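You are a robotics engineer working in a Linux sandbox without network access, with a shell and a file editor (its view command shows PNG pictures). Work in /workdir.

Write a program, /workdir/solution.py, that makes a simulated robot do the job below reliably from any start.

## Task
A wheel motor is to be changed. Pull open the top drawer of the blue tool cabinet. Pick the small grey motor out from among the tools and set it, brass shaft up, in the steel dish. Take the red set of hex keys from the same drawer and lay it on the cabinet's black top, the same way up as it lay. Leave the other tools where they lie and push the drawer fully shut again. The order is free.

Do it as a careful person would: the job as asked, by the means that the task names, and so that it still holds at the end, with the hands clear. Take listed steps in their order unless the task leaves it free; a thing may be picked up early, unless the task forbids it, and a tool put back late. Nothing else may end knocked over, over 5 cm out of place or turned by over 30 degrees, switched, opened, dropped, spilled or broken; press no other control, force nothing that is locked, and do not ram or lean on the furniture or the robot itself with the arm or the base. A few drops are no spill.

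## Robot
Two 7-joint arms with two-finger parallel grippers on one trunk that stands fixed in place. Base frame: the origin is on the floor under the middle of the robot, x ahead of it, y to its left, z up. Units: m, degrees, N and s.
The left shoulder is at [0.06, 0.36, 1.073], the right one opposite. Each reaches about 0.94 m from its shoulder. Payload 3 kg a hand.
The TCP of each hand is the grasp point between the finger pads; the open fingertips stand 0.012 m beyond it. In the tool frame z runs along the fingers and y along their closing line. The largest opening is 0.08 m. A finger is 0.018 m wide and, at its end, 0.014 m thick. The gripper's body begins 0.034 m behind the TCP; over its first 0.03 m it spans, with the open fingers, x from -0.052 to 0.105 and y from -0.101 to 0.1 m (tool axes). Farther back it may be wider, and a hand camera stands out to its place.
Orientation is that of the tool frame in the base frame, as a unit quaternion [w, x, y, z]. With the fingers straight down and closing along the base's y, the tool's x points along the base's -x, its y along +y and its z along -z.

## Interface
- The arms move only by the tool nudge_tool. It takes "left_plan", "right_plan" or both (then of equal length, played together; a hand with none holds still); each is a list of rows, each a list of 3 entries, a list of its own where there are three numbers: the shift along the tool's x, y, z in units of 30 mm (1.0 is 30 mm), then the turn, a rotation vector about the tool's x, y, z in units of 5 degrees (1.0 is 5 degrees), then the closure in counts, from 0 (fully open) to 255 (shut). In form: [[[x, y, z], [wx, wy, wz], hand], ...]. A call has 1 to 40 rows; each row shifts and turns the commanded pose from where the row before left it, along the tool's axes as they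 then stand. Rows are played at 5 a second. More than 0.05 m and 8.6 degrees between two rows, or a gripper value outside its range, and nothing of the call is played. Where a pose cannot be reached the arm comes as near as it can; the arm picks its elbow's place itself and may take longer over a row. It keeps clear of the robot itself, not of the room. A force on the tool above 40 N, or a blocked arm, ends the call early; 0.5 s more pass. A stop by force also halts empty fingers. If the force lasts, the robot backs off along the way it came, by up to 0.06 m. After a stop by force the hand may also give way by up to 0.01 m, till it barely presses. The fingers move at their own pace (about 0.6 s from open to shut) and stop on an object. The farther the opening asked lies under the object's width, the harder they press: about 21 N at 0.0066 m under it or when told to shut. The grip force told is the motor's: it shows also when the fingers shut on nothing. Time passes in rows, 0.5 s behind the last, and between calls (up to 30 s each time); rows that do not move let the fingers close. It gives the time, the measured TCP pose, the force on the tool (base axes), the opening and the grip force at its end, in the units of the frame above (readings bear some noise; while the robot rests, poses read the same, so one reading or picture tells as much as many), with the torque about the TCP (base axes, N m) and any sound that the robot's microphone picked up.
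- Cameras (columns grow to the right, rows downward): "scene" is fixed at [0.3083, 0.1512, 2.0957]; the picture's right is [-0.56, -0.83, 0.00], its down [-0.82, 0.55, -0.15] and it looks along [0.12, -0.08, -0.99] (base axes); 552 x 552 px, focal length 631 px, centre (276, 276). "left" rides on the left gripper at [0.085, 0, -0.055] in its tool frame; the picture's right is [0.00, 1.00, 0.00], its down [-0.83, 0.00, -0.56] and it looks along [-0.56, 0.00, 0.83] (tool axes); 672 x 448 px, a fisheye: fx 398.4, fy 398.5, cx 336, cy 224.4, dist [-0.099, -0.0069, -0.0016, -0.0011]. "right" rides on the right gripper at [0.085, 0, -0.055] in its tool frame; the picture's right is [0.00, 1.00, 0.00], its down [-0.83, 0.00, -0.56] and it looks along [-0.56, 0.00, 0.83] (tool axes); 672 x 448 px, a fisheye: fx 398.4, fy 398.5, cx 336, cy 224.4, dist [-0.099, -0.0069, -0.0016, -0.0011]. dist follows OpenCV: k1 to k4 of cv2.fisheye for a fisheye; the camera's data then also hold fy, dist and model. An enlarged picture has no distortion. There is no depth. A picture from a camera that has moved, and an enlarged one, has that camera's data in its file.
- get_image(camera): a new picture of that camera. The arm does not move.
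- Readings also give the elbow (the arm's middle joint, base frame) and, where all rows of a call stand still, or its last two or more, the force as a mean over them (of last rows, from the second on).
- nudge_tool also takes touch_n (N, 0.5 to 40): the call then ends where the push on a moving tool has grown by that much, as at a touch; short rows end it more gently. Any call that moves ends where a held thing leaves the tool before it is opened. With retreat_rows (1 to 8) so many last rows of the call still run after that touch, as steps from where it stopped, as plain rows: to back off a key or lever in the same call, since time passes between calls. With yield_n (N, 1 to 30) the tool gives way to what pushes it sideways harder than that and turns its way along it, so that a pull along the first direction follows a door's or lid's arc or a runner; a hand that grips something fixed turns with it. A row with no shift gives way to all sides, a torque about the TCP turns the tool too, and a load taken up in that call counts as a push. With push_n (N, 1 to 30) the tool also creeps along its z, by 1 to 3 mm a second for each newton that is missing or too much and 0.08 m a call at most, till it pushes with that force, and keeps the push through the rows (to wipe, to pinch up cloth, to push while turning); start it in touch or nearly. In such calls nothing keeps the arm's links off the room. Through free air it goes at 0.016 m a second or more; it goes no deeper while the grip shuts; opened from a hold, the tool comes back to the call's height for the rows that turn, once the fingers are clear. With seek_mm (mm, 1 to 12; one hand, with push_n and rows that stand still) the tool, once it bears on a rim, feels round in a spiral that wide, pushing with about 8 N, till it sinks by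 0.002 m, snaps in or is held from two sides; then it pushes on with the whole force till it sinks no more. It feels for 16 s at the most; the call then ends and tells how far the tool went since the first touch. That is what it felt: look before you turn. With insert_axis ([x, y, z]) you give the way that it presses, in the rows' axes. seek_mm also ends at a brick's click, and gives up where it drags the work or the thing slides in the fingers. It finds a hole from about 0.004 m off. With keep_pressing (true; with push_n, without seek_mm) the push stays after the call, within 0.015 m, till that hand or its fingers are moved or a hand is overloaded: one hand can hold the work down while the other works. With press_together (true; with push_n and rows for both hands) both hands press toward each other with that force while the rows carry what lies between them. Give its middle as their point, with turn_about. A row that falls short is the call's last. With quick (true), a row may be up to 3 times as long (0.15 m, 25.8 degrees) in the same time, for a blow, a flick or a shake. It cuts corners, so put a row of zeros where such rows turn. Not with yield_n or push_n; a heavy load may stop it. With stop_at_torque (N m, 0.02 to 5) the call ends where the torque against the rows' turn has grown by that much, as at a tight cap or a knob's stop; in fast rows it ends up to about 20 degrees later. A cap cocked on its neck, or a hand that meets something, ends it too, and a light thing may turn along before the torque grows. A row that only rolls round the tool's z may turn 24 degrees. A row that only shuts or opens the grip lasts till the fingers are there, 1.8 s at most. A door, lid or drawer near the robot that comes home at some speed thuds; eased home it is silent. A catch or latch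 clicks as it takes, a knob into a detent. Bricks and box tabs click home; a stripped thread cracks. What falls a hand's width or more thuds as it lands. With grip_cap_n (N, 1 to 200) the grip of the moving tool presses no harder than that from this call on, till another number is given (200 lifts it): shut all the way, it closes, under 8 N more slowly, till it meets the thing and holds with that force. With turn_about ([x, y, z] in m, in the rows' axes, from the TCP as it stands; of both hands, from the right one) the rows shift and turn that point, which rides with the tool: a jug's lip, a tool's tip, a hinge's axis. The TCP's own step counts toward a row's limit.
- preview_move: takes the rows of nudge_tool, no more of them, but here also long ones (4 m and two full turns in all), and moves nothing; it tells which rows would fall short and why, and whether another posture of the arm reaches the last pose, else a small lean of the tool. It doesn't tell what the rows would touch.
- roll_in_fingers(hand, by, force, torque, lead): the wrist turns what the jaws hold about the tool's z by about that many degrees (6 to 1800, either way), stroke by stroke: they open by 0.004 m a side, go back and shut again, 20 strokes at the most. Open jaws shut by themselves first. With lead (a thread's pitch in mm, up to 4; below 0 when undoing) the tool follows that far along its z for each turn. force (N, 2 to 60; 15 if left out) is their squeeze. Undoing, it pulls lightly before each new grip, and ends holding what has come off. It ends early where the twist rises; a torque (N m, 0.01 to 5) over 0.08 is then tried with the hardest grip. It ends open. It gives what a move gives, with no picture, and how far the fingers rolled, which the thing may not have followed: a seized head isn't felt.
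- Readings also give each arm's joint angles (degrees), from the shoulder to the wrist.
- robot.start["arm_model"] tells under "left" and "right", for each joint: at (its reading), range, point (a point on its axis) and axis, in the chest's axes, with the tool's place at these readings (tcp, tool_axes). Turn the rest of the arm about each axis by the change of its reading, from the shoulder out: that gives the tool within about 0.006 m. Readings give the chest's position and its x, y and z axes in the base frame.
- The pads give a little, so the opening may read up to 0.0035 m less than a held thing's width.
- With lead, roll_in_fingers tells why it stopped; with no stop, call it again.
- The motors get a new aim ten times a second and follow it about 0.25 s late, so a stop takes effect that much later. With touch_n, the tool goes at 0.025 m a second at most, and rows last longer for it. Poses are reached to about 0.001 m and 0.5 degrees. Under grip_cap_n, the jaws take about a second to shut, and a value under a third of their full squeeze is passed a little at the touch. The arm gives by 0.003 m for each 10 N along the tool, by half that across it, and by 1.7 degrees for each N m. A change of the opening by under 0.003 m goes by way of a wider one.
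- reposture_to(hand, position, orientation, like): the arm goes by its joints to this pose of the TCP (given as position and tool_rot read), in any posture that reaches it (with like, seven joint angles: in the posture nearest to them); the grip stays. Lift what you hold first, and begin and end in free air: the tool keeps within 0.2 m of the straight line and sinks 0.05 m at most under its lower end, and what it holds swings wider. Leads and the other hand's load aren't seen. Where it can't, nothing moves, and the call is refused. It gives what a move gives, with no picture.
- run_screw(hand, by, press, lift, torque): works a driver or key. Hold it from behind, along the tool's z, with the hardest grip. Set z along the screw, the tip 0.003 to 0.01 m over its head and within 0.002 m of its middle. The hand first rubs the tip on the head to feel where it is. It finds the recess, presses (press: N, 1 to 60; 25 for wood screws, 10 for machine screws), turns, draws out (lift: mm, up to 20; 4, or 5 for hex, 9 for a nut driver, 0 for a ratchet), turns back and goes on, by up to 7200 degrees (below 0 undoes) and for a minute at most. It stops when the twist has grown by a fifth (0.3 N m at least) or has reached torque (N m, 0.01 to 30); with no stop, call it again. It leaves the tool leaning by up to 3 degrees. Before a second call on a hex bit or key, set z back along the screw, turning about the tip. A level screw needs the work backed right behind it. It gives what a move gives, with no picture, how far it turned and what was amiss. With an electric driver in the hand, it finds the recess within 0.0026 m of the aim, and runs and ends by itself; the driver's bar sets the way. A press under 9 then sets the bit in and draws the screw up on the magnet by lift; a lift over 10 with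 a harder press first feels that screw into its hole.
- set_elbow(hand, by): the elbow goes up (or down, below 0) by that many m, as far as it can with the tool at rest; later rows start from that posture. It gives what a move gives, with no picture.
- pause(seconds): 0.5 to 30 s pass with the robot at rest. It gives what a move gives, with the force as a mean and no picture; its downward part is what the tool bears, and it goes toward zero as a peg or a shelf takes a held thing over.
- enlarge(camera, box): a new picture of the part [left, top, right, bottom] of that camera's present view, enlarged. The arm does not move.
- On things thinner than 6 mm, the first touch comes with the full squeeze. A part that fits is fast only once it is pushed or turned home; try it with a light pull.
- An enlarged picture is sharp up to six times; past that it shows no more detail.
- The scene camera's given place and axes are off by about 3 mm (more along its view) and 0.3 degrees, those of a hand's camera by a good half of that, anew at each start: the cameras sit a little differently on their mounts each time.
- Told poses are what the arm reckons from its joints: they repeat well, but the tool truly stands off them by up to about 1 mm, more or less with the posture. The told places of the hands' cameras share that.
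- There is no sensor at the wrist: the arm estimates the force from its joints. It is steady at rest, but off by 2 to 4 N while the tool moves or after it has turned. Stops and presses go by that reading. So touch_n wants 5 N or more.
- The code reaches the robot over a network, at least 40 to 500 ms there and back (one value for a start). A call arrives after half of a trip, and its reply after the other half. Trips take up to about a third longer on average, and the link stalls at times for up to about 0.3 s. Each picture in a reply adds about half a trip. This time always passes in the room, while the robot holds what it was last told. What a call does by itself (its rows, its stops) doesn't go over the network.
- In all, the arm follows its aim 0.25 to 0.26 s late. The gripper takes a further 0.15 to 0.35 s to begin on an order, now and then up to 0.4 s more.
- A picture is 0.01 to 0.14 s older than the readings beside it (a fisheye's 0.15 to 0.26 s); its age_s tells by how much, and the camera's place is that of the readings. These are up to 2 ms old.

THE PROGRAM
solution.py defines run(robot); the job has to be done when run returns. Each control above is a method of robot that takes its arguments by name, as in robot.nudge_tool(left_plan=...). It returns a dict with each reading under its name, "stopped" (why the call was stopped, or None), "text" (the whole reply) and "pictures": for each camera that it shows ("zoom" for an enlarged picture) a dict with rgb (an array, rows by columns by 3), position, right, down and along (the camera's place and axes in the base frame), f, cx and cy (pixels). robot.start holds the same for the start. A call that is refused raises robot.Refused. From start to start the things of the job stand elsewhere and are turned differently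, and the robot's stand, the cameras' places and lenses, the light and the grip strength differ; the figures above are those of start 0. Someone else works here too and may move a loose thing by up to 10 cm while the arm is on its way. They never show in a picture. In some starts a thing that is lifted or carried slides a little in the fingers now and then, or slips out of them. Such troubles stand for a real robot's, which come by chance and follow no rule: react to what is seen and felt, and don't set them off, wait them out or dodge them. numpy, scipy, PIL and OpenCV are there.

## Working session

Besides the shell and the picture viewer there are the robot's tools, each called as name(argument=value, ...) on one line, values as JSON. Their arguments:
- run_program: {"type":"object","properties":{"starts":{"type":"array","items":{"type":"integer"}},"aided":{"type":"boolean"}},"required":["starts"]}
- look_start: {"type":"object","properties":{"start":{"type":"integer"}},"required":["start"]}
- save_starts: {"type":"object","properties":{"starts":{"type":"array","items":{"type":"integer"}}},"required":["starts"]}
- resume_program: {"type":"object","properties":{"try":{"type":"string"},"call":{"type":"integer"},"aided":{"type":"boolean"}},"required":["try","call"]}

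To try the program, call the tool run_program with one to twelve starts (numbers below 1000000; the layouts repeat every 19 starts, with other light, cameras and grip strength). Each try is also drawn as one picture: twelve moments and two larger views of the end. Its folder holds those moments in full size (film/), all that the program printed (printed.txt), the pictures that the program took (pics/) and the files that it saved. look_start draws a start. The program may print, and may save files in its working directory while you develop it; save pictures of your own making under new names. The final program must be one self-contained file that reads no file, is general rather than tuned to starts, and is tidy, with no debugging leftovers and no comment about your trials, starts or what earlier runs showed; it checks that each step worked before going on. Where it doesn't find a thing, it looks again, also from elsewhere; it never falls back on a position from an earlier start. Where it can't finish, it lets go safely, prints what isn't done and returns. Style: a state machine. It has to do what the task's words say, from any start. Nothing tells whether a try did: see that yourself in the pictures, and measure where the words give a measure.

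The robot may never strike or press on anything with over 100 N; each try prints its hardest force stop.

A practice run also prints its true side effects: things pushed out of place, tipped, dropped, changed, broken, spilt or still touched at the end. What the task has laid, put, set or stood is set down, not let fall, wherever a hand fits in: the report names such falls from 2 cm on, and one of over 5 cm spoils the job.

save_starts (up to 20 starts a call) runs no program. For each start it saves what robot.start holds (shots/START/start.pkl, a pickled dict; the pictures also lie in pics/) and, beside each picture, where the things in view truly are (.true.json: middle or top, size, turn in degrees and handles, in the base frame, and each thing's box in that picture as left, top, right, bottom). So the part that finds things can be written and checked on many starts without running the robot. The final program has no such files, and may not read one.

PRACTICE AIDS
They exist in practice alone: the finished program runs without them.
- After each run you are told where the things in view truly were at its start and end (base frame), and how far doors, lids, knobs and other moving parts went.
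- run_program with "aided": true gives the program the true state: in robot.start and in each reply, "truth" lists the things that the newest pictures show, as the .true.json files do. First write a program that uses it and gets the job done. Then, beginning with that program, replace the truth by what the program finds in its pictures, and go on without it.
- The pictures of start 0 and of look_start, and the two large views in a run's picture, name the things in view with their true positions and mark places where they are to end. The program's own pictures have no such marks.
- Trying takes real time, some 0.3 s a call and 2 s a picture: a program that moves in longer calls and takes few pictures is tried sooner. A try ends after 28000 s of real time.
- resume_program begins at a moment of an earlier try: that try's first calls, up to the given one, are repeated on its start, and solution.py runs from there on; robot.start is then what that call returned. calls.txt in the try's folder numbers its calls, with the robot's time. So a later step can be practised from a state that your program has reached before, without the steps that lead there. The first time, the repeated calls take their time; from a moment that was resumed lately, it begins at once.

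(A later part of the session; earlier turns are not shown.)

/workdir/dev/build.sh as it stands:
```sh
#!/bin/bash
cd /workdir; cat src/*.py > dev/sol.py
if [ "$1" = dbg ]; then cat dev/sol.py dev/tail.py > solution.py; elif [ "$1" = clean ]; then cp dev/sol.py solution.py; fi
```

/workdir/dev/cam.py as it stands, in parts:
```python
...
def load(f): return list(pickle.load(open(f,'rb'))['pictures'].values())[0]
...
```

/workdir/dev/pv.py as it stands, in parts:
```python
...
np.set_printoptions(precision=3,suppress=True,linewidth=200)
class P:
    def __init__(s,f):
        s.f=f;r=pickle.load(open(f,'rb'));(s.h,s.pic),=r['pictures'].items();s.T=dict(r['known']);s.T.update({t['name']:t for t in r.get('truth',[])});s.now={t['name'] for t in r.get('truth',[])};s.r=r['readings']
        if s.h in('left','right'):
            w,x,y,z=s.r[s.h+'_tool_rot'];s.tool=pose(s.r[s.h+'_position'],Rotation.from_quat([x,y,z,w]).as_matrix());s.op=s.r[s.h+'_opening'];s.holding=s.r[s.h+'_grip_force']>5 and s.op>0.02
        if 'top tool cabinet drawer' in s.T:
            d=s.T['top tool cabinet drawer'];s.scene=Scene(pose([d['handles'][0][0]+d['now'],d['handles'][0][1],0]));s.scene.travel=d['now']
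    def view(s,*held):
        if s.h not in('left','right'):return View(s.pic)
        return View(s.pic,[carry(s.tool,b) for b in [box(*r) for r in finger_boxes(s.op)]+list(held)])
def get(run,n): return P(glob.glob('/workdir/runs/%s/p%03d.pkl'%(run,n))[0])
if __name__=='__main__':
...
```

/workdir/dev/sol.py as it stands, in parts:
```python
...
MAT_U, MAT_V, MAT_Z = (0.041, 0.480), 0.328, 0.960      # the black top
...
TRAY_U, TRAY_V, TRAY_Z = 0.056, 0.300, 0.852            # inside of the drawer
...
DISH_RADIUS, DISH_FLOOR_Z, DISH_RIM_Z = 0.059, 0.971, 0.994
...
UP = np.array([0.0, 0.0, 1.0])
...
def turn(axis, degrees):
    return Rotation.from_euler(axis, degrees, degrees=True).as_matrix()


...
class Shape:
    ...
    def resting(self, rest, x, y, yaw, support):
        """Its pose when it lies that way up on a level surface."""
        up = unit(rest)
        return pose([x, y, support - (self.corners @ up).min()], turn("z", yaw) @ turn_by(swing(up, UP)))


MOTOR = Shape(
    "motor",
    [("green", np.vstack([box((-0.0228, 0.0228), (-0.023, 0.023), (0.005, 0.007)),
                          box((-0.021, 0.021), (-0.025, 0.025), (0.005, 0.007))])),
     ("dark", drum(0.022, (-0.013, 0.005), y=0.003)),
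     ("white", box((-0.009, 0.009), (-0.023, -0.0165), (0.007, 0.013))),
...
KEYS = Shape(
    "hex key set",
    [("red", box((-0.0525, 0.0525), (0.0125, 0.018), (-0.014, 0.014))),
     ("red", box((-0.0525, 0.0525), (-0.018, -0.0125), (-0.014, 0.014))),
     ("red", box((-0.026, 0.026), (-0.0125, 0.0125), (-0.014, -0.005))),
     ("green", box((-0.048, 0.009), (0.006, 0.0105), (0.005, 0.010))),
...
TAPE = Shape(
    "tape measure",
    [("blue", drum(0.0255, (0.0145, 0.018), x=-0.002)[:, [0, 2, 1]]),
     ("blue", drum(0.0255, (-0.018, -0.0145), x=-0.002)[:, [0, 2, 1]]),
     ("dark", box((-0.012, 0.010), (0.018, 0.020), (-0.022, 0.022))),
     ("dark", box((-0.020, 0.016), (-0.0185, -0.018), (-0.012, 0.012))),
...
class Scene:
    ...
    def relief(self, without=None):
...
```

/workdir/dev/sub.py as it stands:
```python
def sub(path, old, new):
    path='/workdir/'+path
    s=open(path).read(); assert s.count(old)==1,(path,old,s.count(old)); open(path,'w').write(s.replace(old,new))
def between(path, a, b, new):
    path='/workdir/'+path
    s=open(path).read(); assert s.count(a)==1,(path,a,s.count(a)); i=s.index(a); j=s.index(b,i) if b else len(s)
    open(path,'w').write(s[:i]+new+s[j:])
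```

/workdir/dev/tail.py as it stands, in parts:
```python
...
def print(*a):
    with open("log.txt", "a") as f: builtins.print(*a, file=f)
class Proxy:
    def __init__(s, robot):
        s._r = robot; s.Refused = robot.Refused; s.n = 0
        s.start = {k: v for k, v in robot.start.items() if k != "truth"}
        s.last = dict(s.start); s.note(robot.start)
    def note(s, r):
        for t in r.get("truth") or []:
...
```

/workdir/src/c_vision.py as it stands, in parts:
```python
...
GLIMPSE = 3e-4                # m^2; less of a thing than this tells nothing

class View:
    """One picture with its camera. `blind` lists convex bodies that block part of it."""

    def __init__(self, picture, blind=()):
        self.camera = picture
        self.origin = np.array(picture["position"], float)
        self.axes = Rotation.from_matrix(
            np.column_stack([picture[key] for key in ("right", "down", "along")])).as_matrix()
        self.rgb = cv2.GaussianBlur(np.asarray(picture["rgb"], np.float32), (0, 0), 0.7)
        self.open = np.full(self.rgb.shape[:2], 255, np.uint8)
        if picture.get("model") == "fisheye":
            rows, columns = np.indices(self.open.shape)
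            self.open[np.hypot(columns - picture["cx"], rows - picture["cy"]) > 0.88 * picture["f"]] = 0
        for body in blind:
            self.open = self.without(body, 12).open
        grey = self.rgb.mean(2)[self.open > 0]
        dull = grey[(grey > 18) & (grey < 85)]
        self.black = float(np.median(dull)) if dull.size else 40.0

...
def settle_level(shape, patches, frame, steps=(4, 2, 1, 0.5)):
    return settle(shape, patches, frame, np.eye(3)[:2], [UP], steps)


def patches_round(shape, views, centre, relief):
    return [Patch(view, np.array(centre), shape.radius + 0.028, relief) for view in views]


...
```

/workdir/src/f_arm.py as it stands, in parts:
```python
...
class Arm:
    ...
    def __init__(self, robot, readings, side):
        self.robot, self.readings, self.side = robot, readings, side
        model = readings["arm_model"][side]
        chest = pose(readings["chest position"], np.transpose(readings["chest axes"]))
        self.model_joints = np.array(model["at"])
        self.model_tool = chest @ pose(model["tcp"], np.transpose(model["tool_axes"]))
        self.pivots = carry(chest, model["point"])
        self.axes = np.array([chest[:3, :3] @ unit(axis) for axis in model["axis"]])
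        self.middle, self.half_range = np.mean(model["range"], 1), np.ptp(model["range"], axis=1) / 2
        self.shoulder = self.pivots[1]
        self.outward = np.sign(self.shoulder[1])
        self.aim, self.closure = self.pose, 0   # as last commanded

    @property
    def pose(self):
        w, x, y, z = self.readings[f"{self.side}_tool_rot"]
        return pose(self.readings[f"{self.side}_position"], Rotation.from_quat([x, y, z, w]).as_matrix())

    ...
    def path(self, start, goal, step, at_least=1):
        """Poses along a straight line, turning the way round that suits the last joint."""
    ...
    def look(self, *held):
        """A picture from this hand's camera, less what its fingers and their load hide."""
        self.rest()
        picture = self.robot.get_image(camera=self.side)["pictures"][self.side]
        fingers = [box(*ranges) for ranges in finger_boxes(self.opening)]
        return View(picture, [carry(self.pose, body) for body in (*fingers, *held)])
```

```bash
cd /workdir && python - <<'E'
import sys;sys.path.insert(0,'dev')
from sub import *
sub('src/c_vision.py','''

class View:
    """One picture with its camera. `blind` lists convex bodies that block part of it."""

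    def __init__(self, picture, blind=()):
''','''MAT_COLOUR = (41, 36, 30)     # as a well exposed camera shows it
LEVELS = np.arange(256)       # of a pixel, and the light that each stands for (sRGB)
LIGHT = np.where(LEVELS > 10, ((LEVELS / 255 + 0.055) / 1.055) ** 2.4, LEVELS / 255 / 12.92)


def colour_gains(picture):
    """Factors that even out a camera's exposure and colour cast, by the black top in a picture."""
    view = View(picture, np.ones(3))
    colours = view.rgb[view.open > 0]
    grey = colours.mean(1)
    black = colours[(grey <= 1.8 * np.percentile(grey, 8)) & (colours[:, 2] <= 1.15 * colours[:, 0])]
    return np.interp(MAT_COLOUR, LEVELS, LIGHT) / np.interp(np.median(black, 0).clip(1), LEVELS, LIGHT)


class View:
    """One picture with its camera. `blind` lists convex bodies that block part of it."""

    def __init__(self, picture, gains, blind=()):
''')
sub('src/c_vision.py','''        self.rgb = cv2.GaussianBlur(np.asarray(picture["rgb"], np.float32), (0, 0), 0.7)
''','''        evened = np.interp(LIGHT[:, None] * gains, LIGHT, LEVELS).astype(np.float32)
        self.rgb = cv2.GaussianBlur(evened[np.asarray(picture["rgb"]), [0, 1, 2]], (0, 0), 0.7)
''')
sub('src/f_arm.py','''        self.aim, self.closure = self.pose, 0   # as last commanded
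''','''        self.gains = colour_gains(readings["pictures"][side])
        self.aim, self.closure = self.pose, 0   # as last commanded
''')
sub('src/f_arm.py','View(picture, [carry','View(picture, self.gains, [carry')
sub('dev/tail.py','''        s.last = dict(s.start); s.note(robot.start)
''','''        s.last = {k: v for k, v in s.start.items() if k != "pictures"}; s.note(robot.start)
        pickle.dump(dict(robot.start), open("start.pkl", "wb"))
''')
sub('dev/pv.py',"""        if s.h not in('left','right'):return View(s.pic)
        return View(s.pic,[carry""","""        if s.h not in('left','right'):return View(s.pic,np.ones(3))
        return View(s.pic,gains_of(os.path.dirname(s.f),s.h),[carry""")
sub('dev/pv.py','class P:','''import os,functools
@functools.lru_cache(None)
def start_of(d):
    return pickle.load(open(d+'/start.pkl' if os.path.exists(d+'/start.pkl') else '/workdir/shots/%s/start.pkl'%d.split('start')[1],'rb'))
@functools.lru_cache(None)
def gains_of(d,h): return colour_gains(start_of(d)['pictures'][h])
NAMES = {"dish": "weighing dish", "motor": "spare wheel motor", "hex key set": "hex key set", "tape measure": "tape measure"}
class P:''')
E
dev/build.sh dbg
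cat > dev/t8.py <<'E'
# quality of true-pose fits in all pictures
import sys;sys.path.insert(0,'dev')
from pv import *
for d in sorted(g for a in sys.argv[1:] for g in glob.glob('/workdir/runs/'+a)):
    o={MOTOR:[],KEYS:[],TAPE:[]}
    for f in sorted(glob.glob(d+'/p*.pkl')):
        p=P(f)
        if p.holding or p.scene.travel<0.3 and len(o[MOTOR])==0:continue
        v=p.view();rel=p.scene.relief()
        for sh in o:
            n=NAMES[sh.name]
            if n not in p.now:continue
            t=p.T[n]
            if t['tilt']>10:continue
            fr=pose(t['centre'],turn('z',t['yaw']));z=t['centre'][2]
            fr=sh.resting(UP,*t['centre'][:2],t['yaw'],TRAY_Z if z<0.93 else MAT_Z if sh is KEYS or z<0.979 else DISH_FLOOR_Z)
            s=settle_level(sh,patches_round(sh,[v],fr[:3,3],rel),fr)
            if s.area>2*GLIMPSE:o[sh].append('%s%d'%(p.h[0],s.quality*100))
    print(d.split('/')[-1])
    for sh in o:print('  ',sh.name[:4],*o[sh][:30])
E
python dev/t8.py '014*' '013*'
```

```text
013_start1
   moto r92 r85 r91 r81 r87 l88 r80
   hex  r69 r72 r68 r78 r69 r56 l65 l62 l77 l70 l74 r75
   tape r71 r49 r81 r71 r50 l54 l80
013_start12
   moto r95 r36 l95 l42 l92 l91 l91 l89 l90 l89 r90 r87 r89
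   hex  r69 r77 l80 l78 l68 l62 l68 l59 l74 r70 r66 r77 r77
   tape r80 r60 l78 l55 l84 l74 l78 l55 l83 r78 r49
013_start18
   moto r88 r88 r88
   hex  r71 r71 r71
   tape r49 r49 r50
013_start2
   moto r91 r94 l95 l89 l90 l90 l95 l89 r91 r86 r85
   hex  r62 r71 l71 l85 l66 l54 l77 l68 l90 l70 l70 r-4 r65 r71 r72
   tape r76 r53 l71 l55 l84 l71 l52 l83 r73 r46
013_start4
   moto r22 r81 r79 r81 r90 r79 r91 r90
   hex  r70 r68 r69 r71 r69 r69 r73 r72 r47 r49
   tape r67 r61 r79 r67 r61 r58 r66 r59
013_start8
   moto r94 r91 l95 l89 l96 l96 l95 l96 l89 l95 l96 l95 l95 l68 l83 l82 r86 r78
   hex  r73 r66 l78 l80 l86 l75 l73 l79 l81 l77 l75 l72 l77 l75 l72 l72 l73 l71 l73 l73 r-15 r69 r73 r70
   tape r75 r62 l62 l55 l80 l67 l55 l79 l80 l89 l55 l79 l53 l79 r69 r82
014_start18
   moto r90 r93 r90 r93 l94 l89 l79
   hex  r70 r68 r75 r71 r71 r75 l70 l71
   tape r83 r48 r77 r94 r83 r49 l55 l78 l86
014_start3
   moto r92 r87 l86 l73 l95 l73 l94 r94 r83 r91 l85 l83 l88
   hex  r77 r75 l68 l73 l64 l66 l74 l65 r75 r76 r74 l67 l73 l65 l74 l65 l71 l65
   tape r79 r57 l58 l82 l75 l60 l78 r74 r49 l73 l58 l79 l55 l85 l84 l56
014_start5
   moto r91 r94 l94 l92 l95 l90 l95 l95 l95 l94 l95 l83 l94 l92 l94 l95 l83 l91 r84
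   hex  r76 r76 l70 l78 l77 l68 l71 l79 l64 l74 l64 l74 l66 l74 l68 l75 r72 r70 r74
   tape r68 r65 l73 l69 l47 l81 l73 l64 l48 l81 l68 l43 l79 l63 l88 l44 l83 l44 l80 r69 r64
014_start6
   moto r95 r93 r85 r94 r93 l94 l94 l84
   hex  r69 r71 r81 r75 r95 r69 l87 l64
   tape r76 r55 r71 r75 r56 l66 l53 l75
014_start7
   moto r94 r93 l95 l89 l87 l89
   hex  r70 r75 l71 l65 l79 l79 l67 l83 l75
   tape r78 r57 l74 l55 l53 l84 l66 l55 l84
014_start9
   moto r94 r96 r87 r93 r95 l96 l83 l96 l88
   hex  r71 r67 r77 r76 r69 r73 l71 l68
   tape r71 r68 r72 r66 l77 l43 l82
```

run_program(starts=[3,10,11,13,14,15,16,17,18], aided=true)

```text
start 3: the program ran to its end; ended at 282 s after 138 calls; force stops 0; side effects: none; picture: runs/016_start3/film.png
truly, at the start (base frame, m): top tool cabinet drawer middle [0.761, 0.05, 0.872], slid to 0.0 (shut 0.0, open 0.375); weigh dish top [0.807, 0.019, 0.971], turned 18.0 degrees; tool cabinet top top [0.86, 0.05, 0.96], turned -90.0 degrees; ring binder middle [0.92, 0.33, 1.119], turned -90.0 degrees; weighing dish middle [0.807, 0.019, 0.977], turned 18.0 degrees
truly, at the end (base frame, m): top tool cabinet drawer middle [0.761, 0.05, 0.872], slid to -0.0 (shut 0.0, open 0.375); spare wheel motor middle [0.808, 0.02, 0.984], turned -75.0 degrees; weigh dish top [0.807, 0.019, 0.971], turned 18.0 degrees; hex key set middle [0.732, 0.179, 0.974], turned 16.0 degrees; tool cabinet top top [0.86, 0.05, 0.96], turned -90.0 degrees
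truly, parts that move: top tool cabinet drawer slides from 0 (shut) to 375 (open) mm: 0 at the start, 0 to 361.1 on the way, -0 at the end; second tool cabinet drawer slides from 0 (shut) to 375 (open) mm: 0 at the start, 0 to 0 on the way, 0 at the end; third tool cabinet drawer slides from 0 (shut) to 375 (open) mm: 0 at the start, 0 to 0 on the way, 0 at the end; fourth tool cabinet drawer slides from 0 (shut) to 375 (open) mm: 0 at the start, 0 to 0 on the way, 0 at the end; motor shaft turns from 0 (shut) to 360 (open) degrees: 0 at the start, 0 to 0 on the way, -0 at the end

start 10: the program ran to its end; ended at 321 s after 154 calls; force stops 0; side effects: none; picture: runs/016_start10/film.png
truly, at the start (base frame, m): top tool cabinet drawer middle [0.761, 0.1, 0.872], slid to 0.0 (shut 0.0, open 0.375); weigh dish top [0.849, 0.04, 0.971], turned -76.0 degrees; tool cabinet top top [0.86, 0.1, 0.96], turned -90.0 degrees; weighing dish middle [0.849, 0.04, 0.977], turned -76.0 degrees; solder reel middle [0.95, -0.1, 0.972], turned 180.0 degrees; ring binder middle [0.92, 0.38, 1.119], turned -90.0 degrees; second tool cabinet drawer middle [0.761, 0.1, 0.779], slid to 0.0 (shut 0.0, open 0.375); solder reel middle [1.0, -0.17, 0.972], turned 180.0 degrees
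truly, at the end (base frame, m): top tool cabinet drawer middle [0.761, 0.1, 0.872], slid to -0.0 (shut 0.0, open 0.375); spare wheel motor middle [0.849, 0.04, 0.984], turned -16.0 degrees; weigh dish top [0.849, 0.04, 0.971], turned -76.0 degrees; hex key set middle [0.751, 0.208, 0.974], turned -135.0 degrees; tool cabinet top top [0.86, 0.1, 0.96], turned -90.0 degrees
truly, parts that move: top tool cabinet drawer slides from 0 (shut) to 375 (open) mm: 0 at the start, 0 to 360.2 on the way, -0 at the end; second tool cabinet drawer slides from 0 (shut) to 375 (open) mm: 0 at the start, 0 to 0 on the way, 0 at the end; third tool cabinet drawer slides from 0 (shut) to 375 (open) mm: 0 at the start, 0 to 0 on the way, 0 at the end; fourth tool cabinet drawer slides from 0 (shut) to 375 (open) mm: 0 at the start, 0 to 0 on the way, 0 at the end; motor shaft turns from 0 (shut) to 360 (open) degrees: -0 at the start, -0 to -0 on the way, -0 at the end

start 11: the program ran to its end; ended at 234 s after 111 calls; force stops 0; side effects: none; picture: runs/016_start11/film.png
truly, at the start (base frame, m): top tool cabinet drawer middle [0.761, 0.0, 0.872], slid to 0.0 (shut 0.0, open 0.375); weigh dish top [0.858, 0.1, 0.971], turned -154.0 degrees; tool cabinet top top [0.86, 0.0, 0.96], turned -90.0 degrees; ring binder middle [0.92, 0.28, 1.119], turned -90.0 degrees; weighing dish middle [0.858, 0.1, 0.977], turned -154.0 degrees
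truly, at the end (base frame, m): top tool cabinet drawer middle [0.761, 0.0, 0.872], slid to -0.0 (shut 0.0, open 0.375); spare wheel motor middle [0.86, 0.1, 0.984], turned 106.0 degrees; weigh dish top [0.858, 0.1, 0.971], turned -154.0 degrees; hex key set middle [0.75, -0.222, 0.974], turned 120.0 degrees; tool cabinet top top [0.86, 0.0, 0.96], turned -90.0 degrees
truly, parts that move: top tool cabinet drawer slides from 0 (shut) to 375 (open) mm: 0 at the start, 0 to 360.2 on the way, -0 at the end; second tool cabinet drawer slides from 0 (shut) to 375 (open) mm: 0 at the start, 0 to 0 on the way, 0 at the end; third tool cabinet drawer slides from 0 (shut) to 375 (open) mm: 0 at the start, 0 to 0 on the way, 0 at the end; fourth tool cabinet drawer slides from 0 (shut) to 375 (open) mm: 0 at the start, 0 to 0 on the way, 0 at the end; motor shaft turns from 0 (shut) to 360 (open) degrees: -0 at the start, -0 to -0 on the way, -0 at the end

start 13: the program ran to its end; ended at 229 s after 111 calls; force stops 0; side effects: none; picture: runs/016_start13/film.png
truly, at the start (base frame, m): top tool cabinet drawer middle [0.711, 0.05, 0.872], slid to 0.0 (shut 0.0, open 0.375); weigh dish top [0.653, -0.006, 0.971], turned -19.0 degrees; tool cabinet top top [0.81, 0.05, 0.96], turned -90.0 degrees; weighing dish middle [0.653, -0.006, 0.977], turned -19.0 degrees; ring binder middle [0.87, 0.33, 1.119], turned -90.0 degrees; second tool cabinet drawer middle [0.711, 0.05, 0.779], slid to 0.0 (shut 0.0, open 0.375); solder reel middle [0.9, -0.15, 0.972], turned 180.0 degrees
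truly, at the end (base frame, m): top tool cabinet drawer middle [0.711, 0.05, 0.872], slid to -0.0 (shut 0.0, open 0.375); spare wheel motor middle [0.653, -0.009, 0.984], turned -75.0 degrees; weigh dish top [0.653, -0.006, 0.971], turned -19.0 degrees; hex key set middle [0.678, 0.169, 0.974], turned -165.0 degrees; tool cabinet top top [0.81, 0.05, 0.96], turned -90.0 degrees
truly, parts that move: top tool cabinet drawer slides from 0 (shut) to 375 (open) mm: 0 at the start, 0 to 359.6 on the way, -0 at the end; second tool cabinet drawer slides from 0 (shut) to 375 (open) mm: 0 at the start, 0 to 0 on the way, 0 at the end; third tool cabinet drawer slides from 0 (shut) to 375 (open) mm: 0 at the start, 0 to 0 on the way, 0 at the end; fourth tool cabinet drawer slides from 0 (shut) to 375 (open) mm: 0 at the start, 0 to 0 on the way, 0 at the end; motor shaft turns from 0 (shut) to 360 (open) degrees: 0 at the start, 0 to 0 on the way, 0 at the end

start 14: the program ran to its end; ended at 326 s after 156 calls; force stops 0; side effects: none; picture: runs/016_start14/film.png
truly, at the start (base frame, m): top tool cabinet drawer middle [0.761, 0.05, 0.872], slid to 0.0 (shut 0.0, open 0.375); weigh dish top [0.848, 0.007, 0.971], turned -74.0 degrees; tool cabinet top top [0.86, 0.05, 0.96], turned -90.0 degrees; ring binder middle [0.92, 0.33, 1.119], turned -90.0 degrees; weighing dish middle [0.848, 0.007, 0.977], turned -74.0 degrees
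truly, at the end (base frame, m): top tool cabinet drawer middle [0.761, 0.05, 0.872], slid to -0.0 (shut 0.0, open 0.375); spare wheel motor middle [0.848, 0.007, 0.984], turned 105.0 degrees; weigh dish top [0.848, 0.007, 0.971], turned -74.0 degrees; hex key set middle [0.739, 0.161, 0.974], turned -180.0 degrees; tool cabinet top top [0.86, 0.05, 0.96], turned -90.0 degrees
truly, parts that move: top tool cabinet drawer slides from 0 (shut) to 375 (open) mm: 0 at the start, 0 to 359 on the way, -0 at the end; second tool cabinet drawer slides from 0 (shut) to 375 (open) mm: 0 at the start, 0 to 0 on the way, 0 at the end; third tool cabinet drawer slides from 0 (shut) to 375 (open) mm: 0 at the start, 0 to 0 on the way, 0 at the end; fourth tool cabinet drawer slides from 0 (shut) to 375 (open) mm: 0 at the start, 0 to 0 on the way, 0 at the end; motor shaft turns from 0 (shut) to 360 (open) degrees: -0 at the start, -0 to -0 on the way, -0 at the end

start 15: the program ran to its end; ended at 245 s after 112 calls; force stops 0; side effects: none; picture: runs/016_start15/film.png
truly, at the start (base frame, m): top tool cabinet drawer middle [0.711, 0.0, 0.872], slid to 0.0 (shut 0.0, open 0.375); weigh dish top [0.679, 0.047, 0.971], turned 71.0 degrees; tool cabinet top top [0.81, 0.0, 0.96], turned -90.0 degrees; weighing dish middle [0.679, 0.047, 0.977], turned 71.0 degrees; ring binder middle [0.87, 0.28, 1.119], turned -90.0 degrees
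truly, at the end (base frame, m): top tool cabinet drawer middle [0.711, 0.0, 0.872], slid to -0.0 (shut 0.0, open 0.375); spare wheel motor middle [0.681, 0.047, 0.984], turned -135.0 degrees; weigh dish top [0.679, 0.047, 0.971], turned 71.0 degrees; hex key set middle [0.701, -0.218, 0.974], turned -180.0 degrees; tool cabinet top top [0.81, 0.0, 0.96], turned -90.0 degrees
truly, parts that move: top tool cabinet drawer slides from 0 (shut) to 375 (open) mm: 0 at the start, 0 to 361.2 on the way, -0 at the end; second tool cabinet drawer slides from 0 (shut) to 375 (open) mm: 0 at the start, 0 to 0 on the way, 0 at the end; third tool cabinet drawer slides from 0 (shut) to 375 (open) mm: 0 at the start, 0 to 0 on the way, 0 at the end; fourth tool cabinet drawer slides from 0 (shut) to 375 (open) mm: 0 at the start, 0 to 0 on the way, 0 at the end; motor shaft turns from 0 (shut) to 360 (open) degrees: 0 at the start, 0 to 0 on the way, 0 at the end

start 16: the program ran to its end; ended at 274 s after 133 calls; force stops 0; side effects: none; picture: runs/016_start16/film.png
truly, at the start (base frame, m): top tool cabinet drawer middle [0.761, 0.1, 0.872], slid to 0.0 (shut 0.0, open 0.375); weigh dish top [0.858, 0.125, 0.971], turned 101.0 degrees; tool cabinet top top [0.86, 0.1, 0.96], turned -90.0 degrees; solder reel middle [0.95, -0.1, 0.972], turned 180.0 degrees; solder reel middle [1.0, -0.17, 0.972], turned 180.0 degrees
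truly, at the end (base frame, m): top tool cabinet drawer middle [0.761, 0.1, 0.872], slid to -0.0 (shut 0.0, open 0.375); spare wheel motor middle [0.857, 0.126, 0.984], turned 90.0 degrees; weigh dish top [0.858, 0.125, 0.971], turned 101.0 degrees; hex key set middle [0.747, -0.124, 0.974], turned 75.0 degrees; tool cabinet top top [0.86, 0.1, 0.96], turned -90.0 degrees
truly, parts that move: top tool cabinet drawer slides from 0 (shut) to 375 (open) mm: 0 at the start, 0 to 359.3 on the way, -0 at the end; second tool cabinet drawer slides from 0 (shut) to 375 (open) mm: 0 at the start, 0 to 0 on the way, 0 at the end; third tool cabinet drawer slides from 0 (shut) to 375 (open) mm: 0 at the start, 0 to 0 on the way, 0 at the end; fourth tool cabinet drawer slides from 0 (shut) to 375 (open) mm: 0 at the start, 0 to 0 on the way, 0 at the end; motor shaft turns from 0 (shut) to 360 (open) degrees: 0 at the start, 0 to 0 on the way, -0 at the end

start 17: the program ran to its end; ended at 237 s after 112 calls; force stops 0; side effects: none; picture: runs/016_start17/film.png
truly, at the start (base frame, m): top tool cabinet drawer middle [0.761, 0.1, 0.872], slid to 0.0 (shut 0.0, open 0.375); weigh dish top [0.72, 0.213, 0.971], turned 90.0 degrees; tool cabinet top top [0.86, 0.1, 0.96], turned -90.0 degrees; weighing dish middle [0.72, 0.213, 0.977], turned 90.0 degrees; ring binder middle [0.92, 0.38, 1.119], turned -90.0 degrees; solder reel middle [0.95, -0.1, 0.972], turned 180.0 degrees
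truly, at the end (base frame, m): top tool cabinet drawer middle [0.761, 0.1, 0.872], slid to -0.0 (shut 0.0, open 0.375); spare wheel motor middle [0.72, 0.212, 0.984], turned 15.0 degrees; weigh dish top [0.72, 0.213, 0.971], turned 90.0 degrees; hex key set middle [0.752, -0.124, 0.974], turned -30.0 degrees; tool cabinet top top [0.86, 0.1, 0.96], turned -90.0 degrees
truly, parts that move: top tool cabinet drawer slides from 0 (shut) to 375 (open) mm: 0 at the start, 0 to 360.6 on the way, -0 at the end; second tool cabinet drawer slides from 0 (shut) to 375 (open) mm: 0 at the start, 0 to 0 on the way, 0 at the end; third tool cabinet drawer slides from 0 (shut) to 375 (open) mm: 0 at the start, 0 to 0 on the way, 0 at the end; fourth tool cabinet drawer slides from 0 (shut) to 375 (open) mm: 0 at the start, 0 to 0 on the way, 0 at the end; motor shaft turns from 0 (shut) to 360 (open) degrees: -0 at the start, -0 to -0 on the way, -0 at the end

start 18: the program ran to its end; ended at 264 s after 109 calls; force stops 0; side effects: none; picture: runs/016_start18/film.png
truly, at the start (base frame, m): top tool cabinet drawer middle [0.711, 0.2, 0.872], slid to 0.0 (shut 0.0, open 0.375); weigh dish top [0.776, 0.182, 0.971], turned -9.0 degrees; tool cabinet top top [0.81, 0.2, 0.96], turned -90.0 degrees; weighing dish middle [0.776, 0.182, 0.977], turned -9.0 degrees; solder reel middle [0.9, 0.0, 0.972], turned 180.0 degrees
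truly, at the end (base frame, m): top tool cabinet drawer middle [0.711, 0.2, 0.872], slid to -0.0 (shut 0.0, open 0.375); spare wheel motor middle [0.775, 0.178, 0.984], turned -106.0 degrees; weigh dish top [0.776, 0.182, 0.971], turned -9.0 degrees; hex key set middle [0.699, -0.02, 0.974], turned -15.0 degrees; tool cabinet top top [0.81, 0.2, 0.96], turned -90.0 degrees
truly, parts that move: top tool cabinet drawer slides from 0 (shut) to 375 (open) mm: 0 at the start, 0 to 360.2 on the way, -0 at the end; second tool cabinet drawer slides from 0 (shut) to 375 (open) mm: 0 at the start, 0 to 0 on the way, 0 at the end; third tool cabinet drawer slides from 0 (shut) to 375 (open) mm: 0 at the start, 0 to 0 on the way, 0 at the end; fourth tool cabinet drawer slides from 0 (shut) to 375 (open) mm: 0 at the start, 0 to 0 on the way, 0 at the end; motor shaft turns from 0 (shut) to 360 (open) degrees: 0 at the start, 0 to 0 on the way, -0 at the end
```

```bash
cd /workdir && python dev/brief.py '016*' | cut -c1-220 | head -90
```

```text
016_start3 find feel open surv choo insp take carr alig set_ 
   SLID #53 TRUE hex key [0.732, 0.179, 0.974] yaw 16.0 tilt 0 in hand [ 7. -1. 10.] was [10. -0.  3.]
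 surv choo insp take carr 
   #81 162s nudge r n21 [0.4083, STOP stopped in row 9 (right hand): the held thing left the tool; the commanded pose is no 
   #81 TRUE spare w [0.378, 0.107, 0.865] yaw 69.0 tilt 0 FROM [0.381, 0.124, 0.885]
   !! #81 CARRY: the right hand did not get there (stopped in row 9 (right hand): the held thing left the tool; the commanded pose is now the measured one)
 reco surv choo insp take carr alig set_ surv choo shut surv choo fini
016_start10 find feel open surv choo insp take carr 
   #48 98s nudge l n25 [0.4066, 0STOP stopped in row 7 (left hand): the held thing left the tool; the commanded pose is now 
   #48 TRUE spare w [0.423, -0.013, 0.865] yaw -19.0 tilt 0 FROM [0.423, -0.009, 0.885]
   !! #48 CARRY: the left hand did not get there (stopped in row 7 (left hand): the held thing left the tool; the commanded pose is now the measured one)
 reco surv choo insp take 
   #67 TRUE spare w [0.408, 0.038, 0.865] yaw -18.0 tilt 0 FROM [0.423, -0.013, 0.865]
   !! #68 TAKE: the motor is not in the hand
 reco surv choo insp take carr alig set_ surv choo insp take carr alig set_ surv choo shut surv choo fini
016_start11 find feel open surv choo insp take carr alig set_ surv choo insp take carr alig set_ surv choo shut surv choo fini
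016_start13 find feel open surv choo insp take carr alig set_ surv choo insp take carr alig set_ surv choo shut surv choo fini
016_start14 find feel open surv choo insp take carr alig set_ surv choo insp take carr 
   #75 155s nudge l n32 [0.3818, STOP stopped in row 7 (left hand): the held thing left the tool; the commanded pose is now 
   #75 TRUE spare w [0.357, -0.006, 0.865] yaw 177.0 tilt 0 FROM [0.354, -0.004, 0.885]
   !! #75 CARRY: the left hand did not get there (stopped in row 7 (left hand): the held thing left the tool; the commanded pose is now the measured one)
 reco surv choo insp take carr 
   #97 193s nudge l n32 [0.5492, STOP stopped in row 21 (left hand): the held thing left the tool; the commanded pose is no [#97 'thud'] 
   #97 TRUE spare w [0.501, 0.046, 0.865] yaw 82.0 tilt 0 FROM [0.356, -0.006, 0.885]
   !! #97 CARRY: the left hand did not get there (stopped in row 21 (left hand): the held thing left the tool; the commanded pose is now the measured one)
 reco surv choo insp take carr alig set_ surv choo shut surv choo fini
016_start15 find feel open surv choo insp take carr alig set_ surv choo insp take carr alig set_ surv choo shut surv choo fini
016_start16 find feel open surv choo insp take carr 
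   #42 79s nudge r n16 [0.4981, -STOP stopped in row 8 (right hand): the held thing left the tool; the commanded pose is no 
   #42 TRUE hex key [0.447, -0.105, 0.866] yaw 69.0 tilt 0 FROM [0.442, -0.109, 0.887]
   !! #42 CARRY: the right hand did not get there (stopped in row 8 (right hand): the held thing left the tool; the commanded pose is now the measured one)
 reco surv choo insp take carr alig set_ surv choo insp take carr alig set_ surv choo shut surv choo fini
016_start17 find feel open surv choo insp take carr alig set_ surv choo insp take carr alig set_ surv choo shut surv choo fini
016_start18 find feel open surv choo insp take carr alig set_ surv choo insp take carr alig set_ surv choo shut surv choo fini
```

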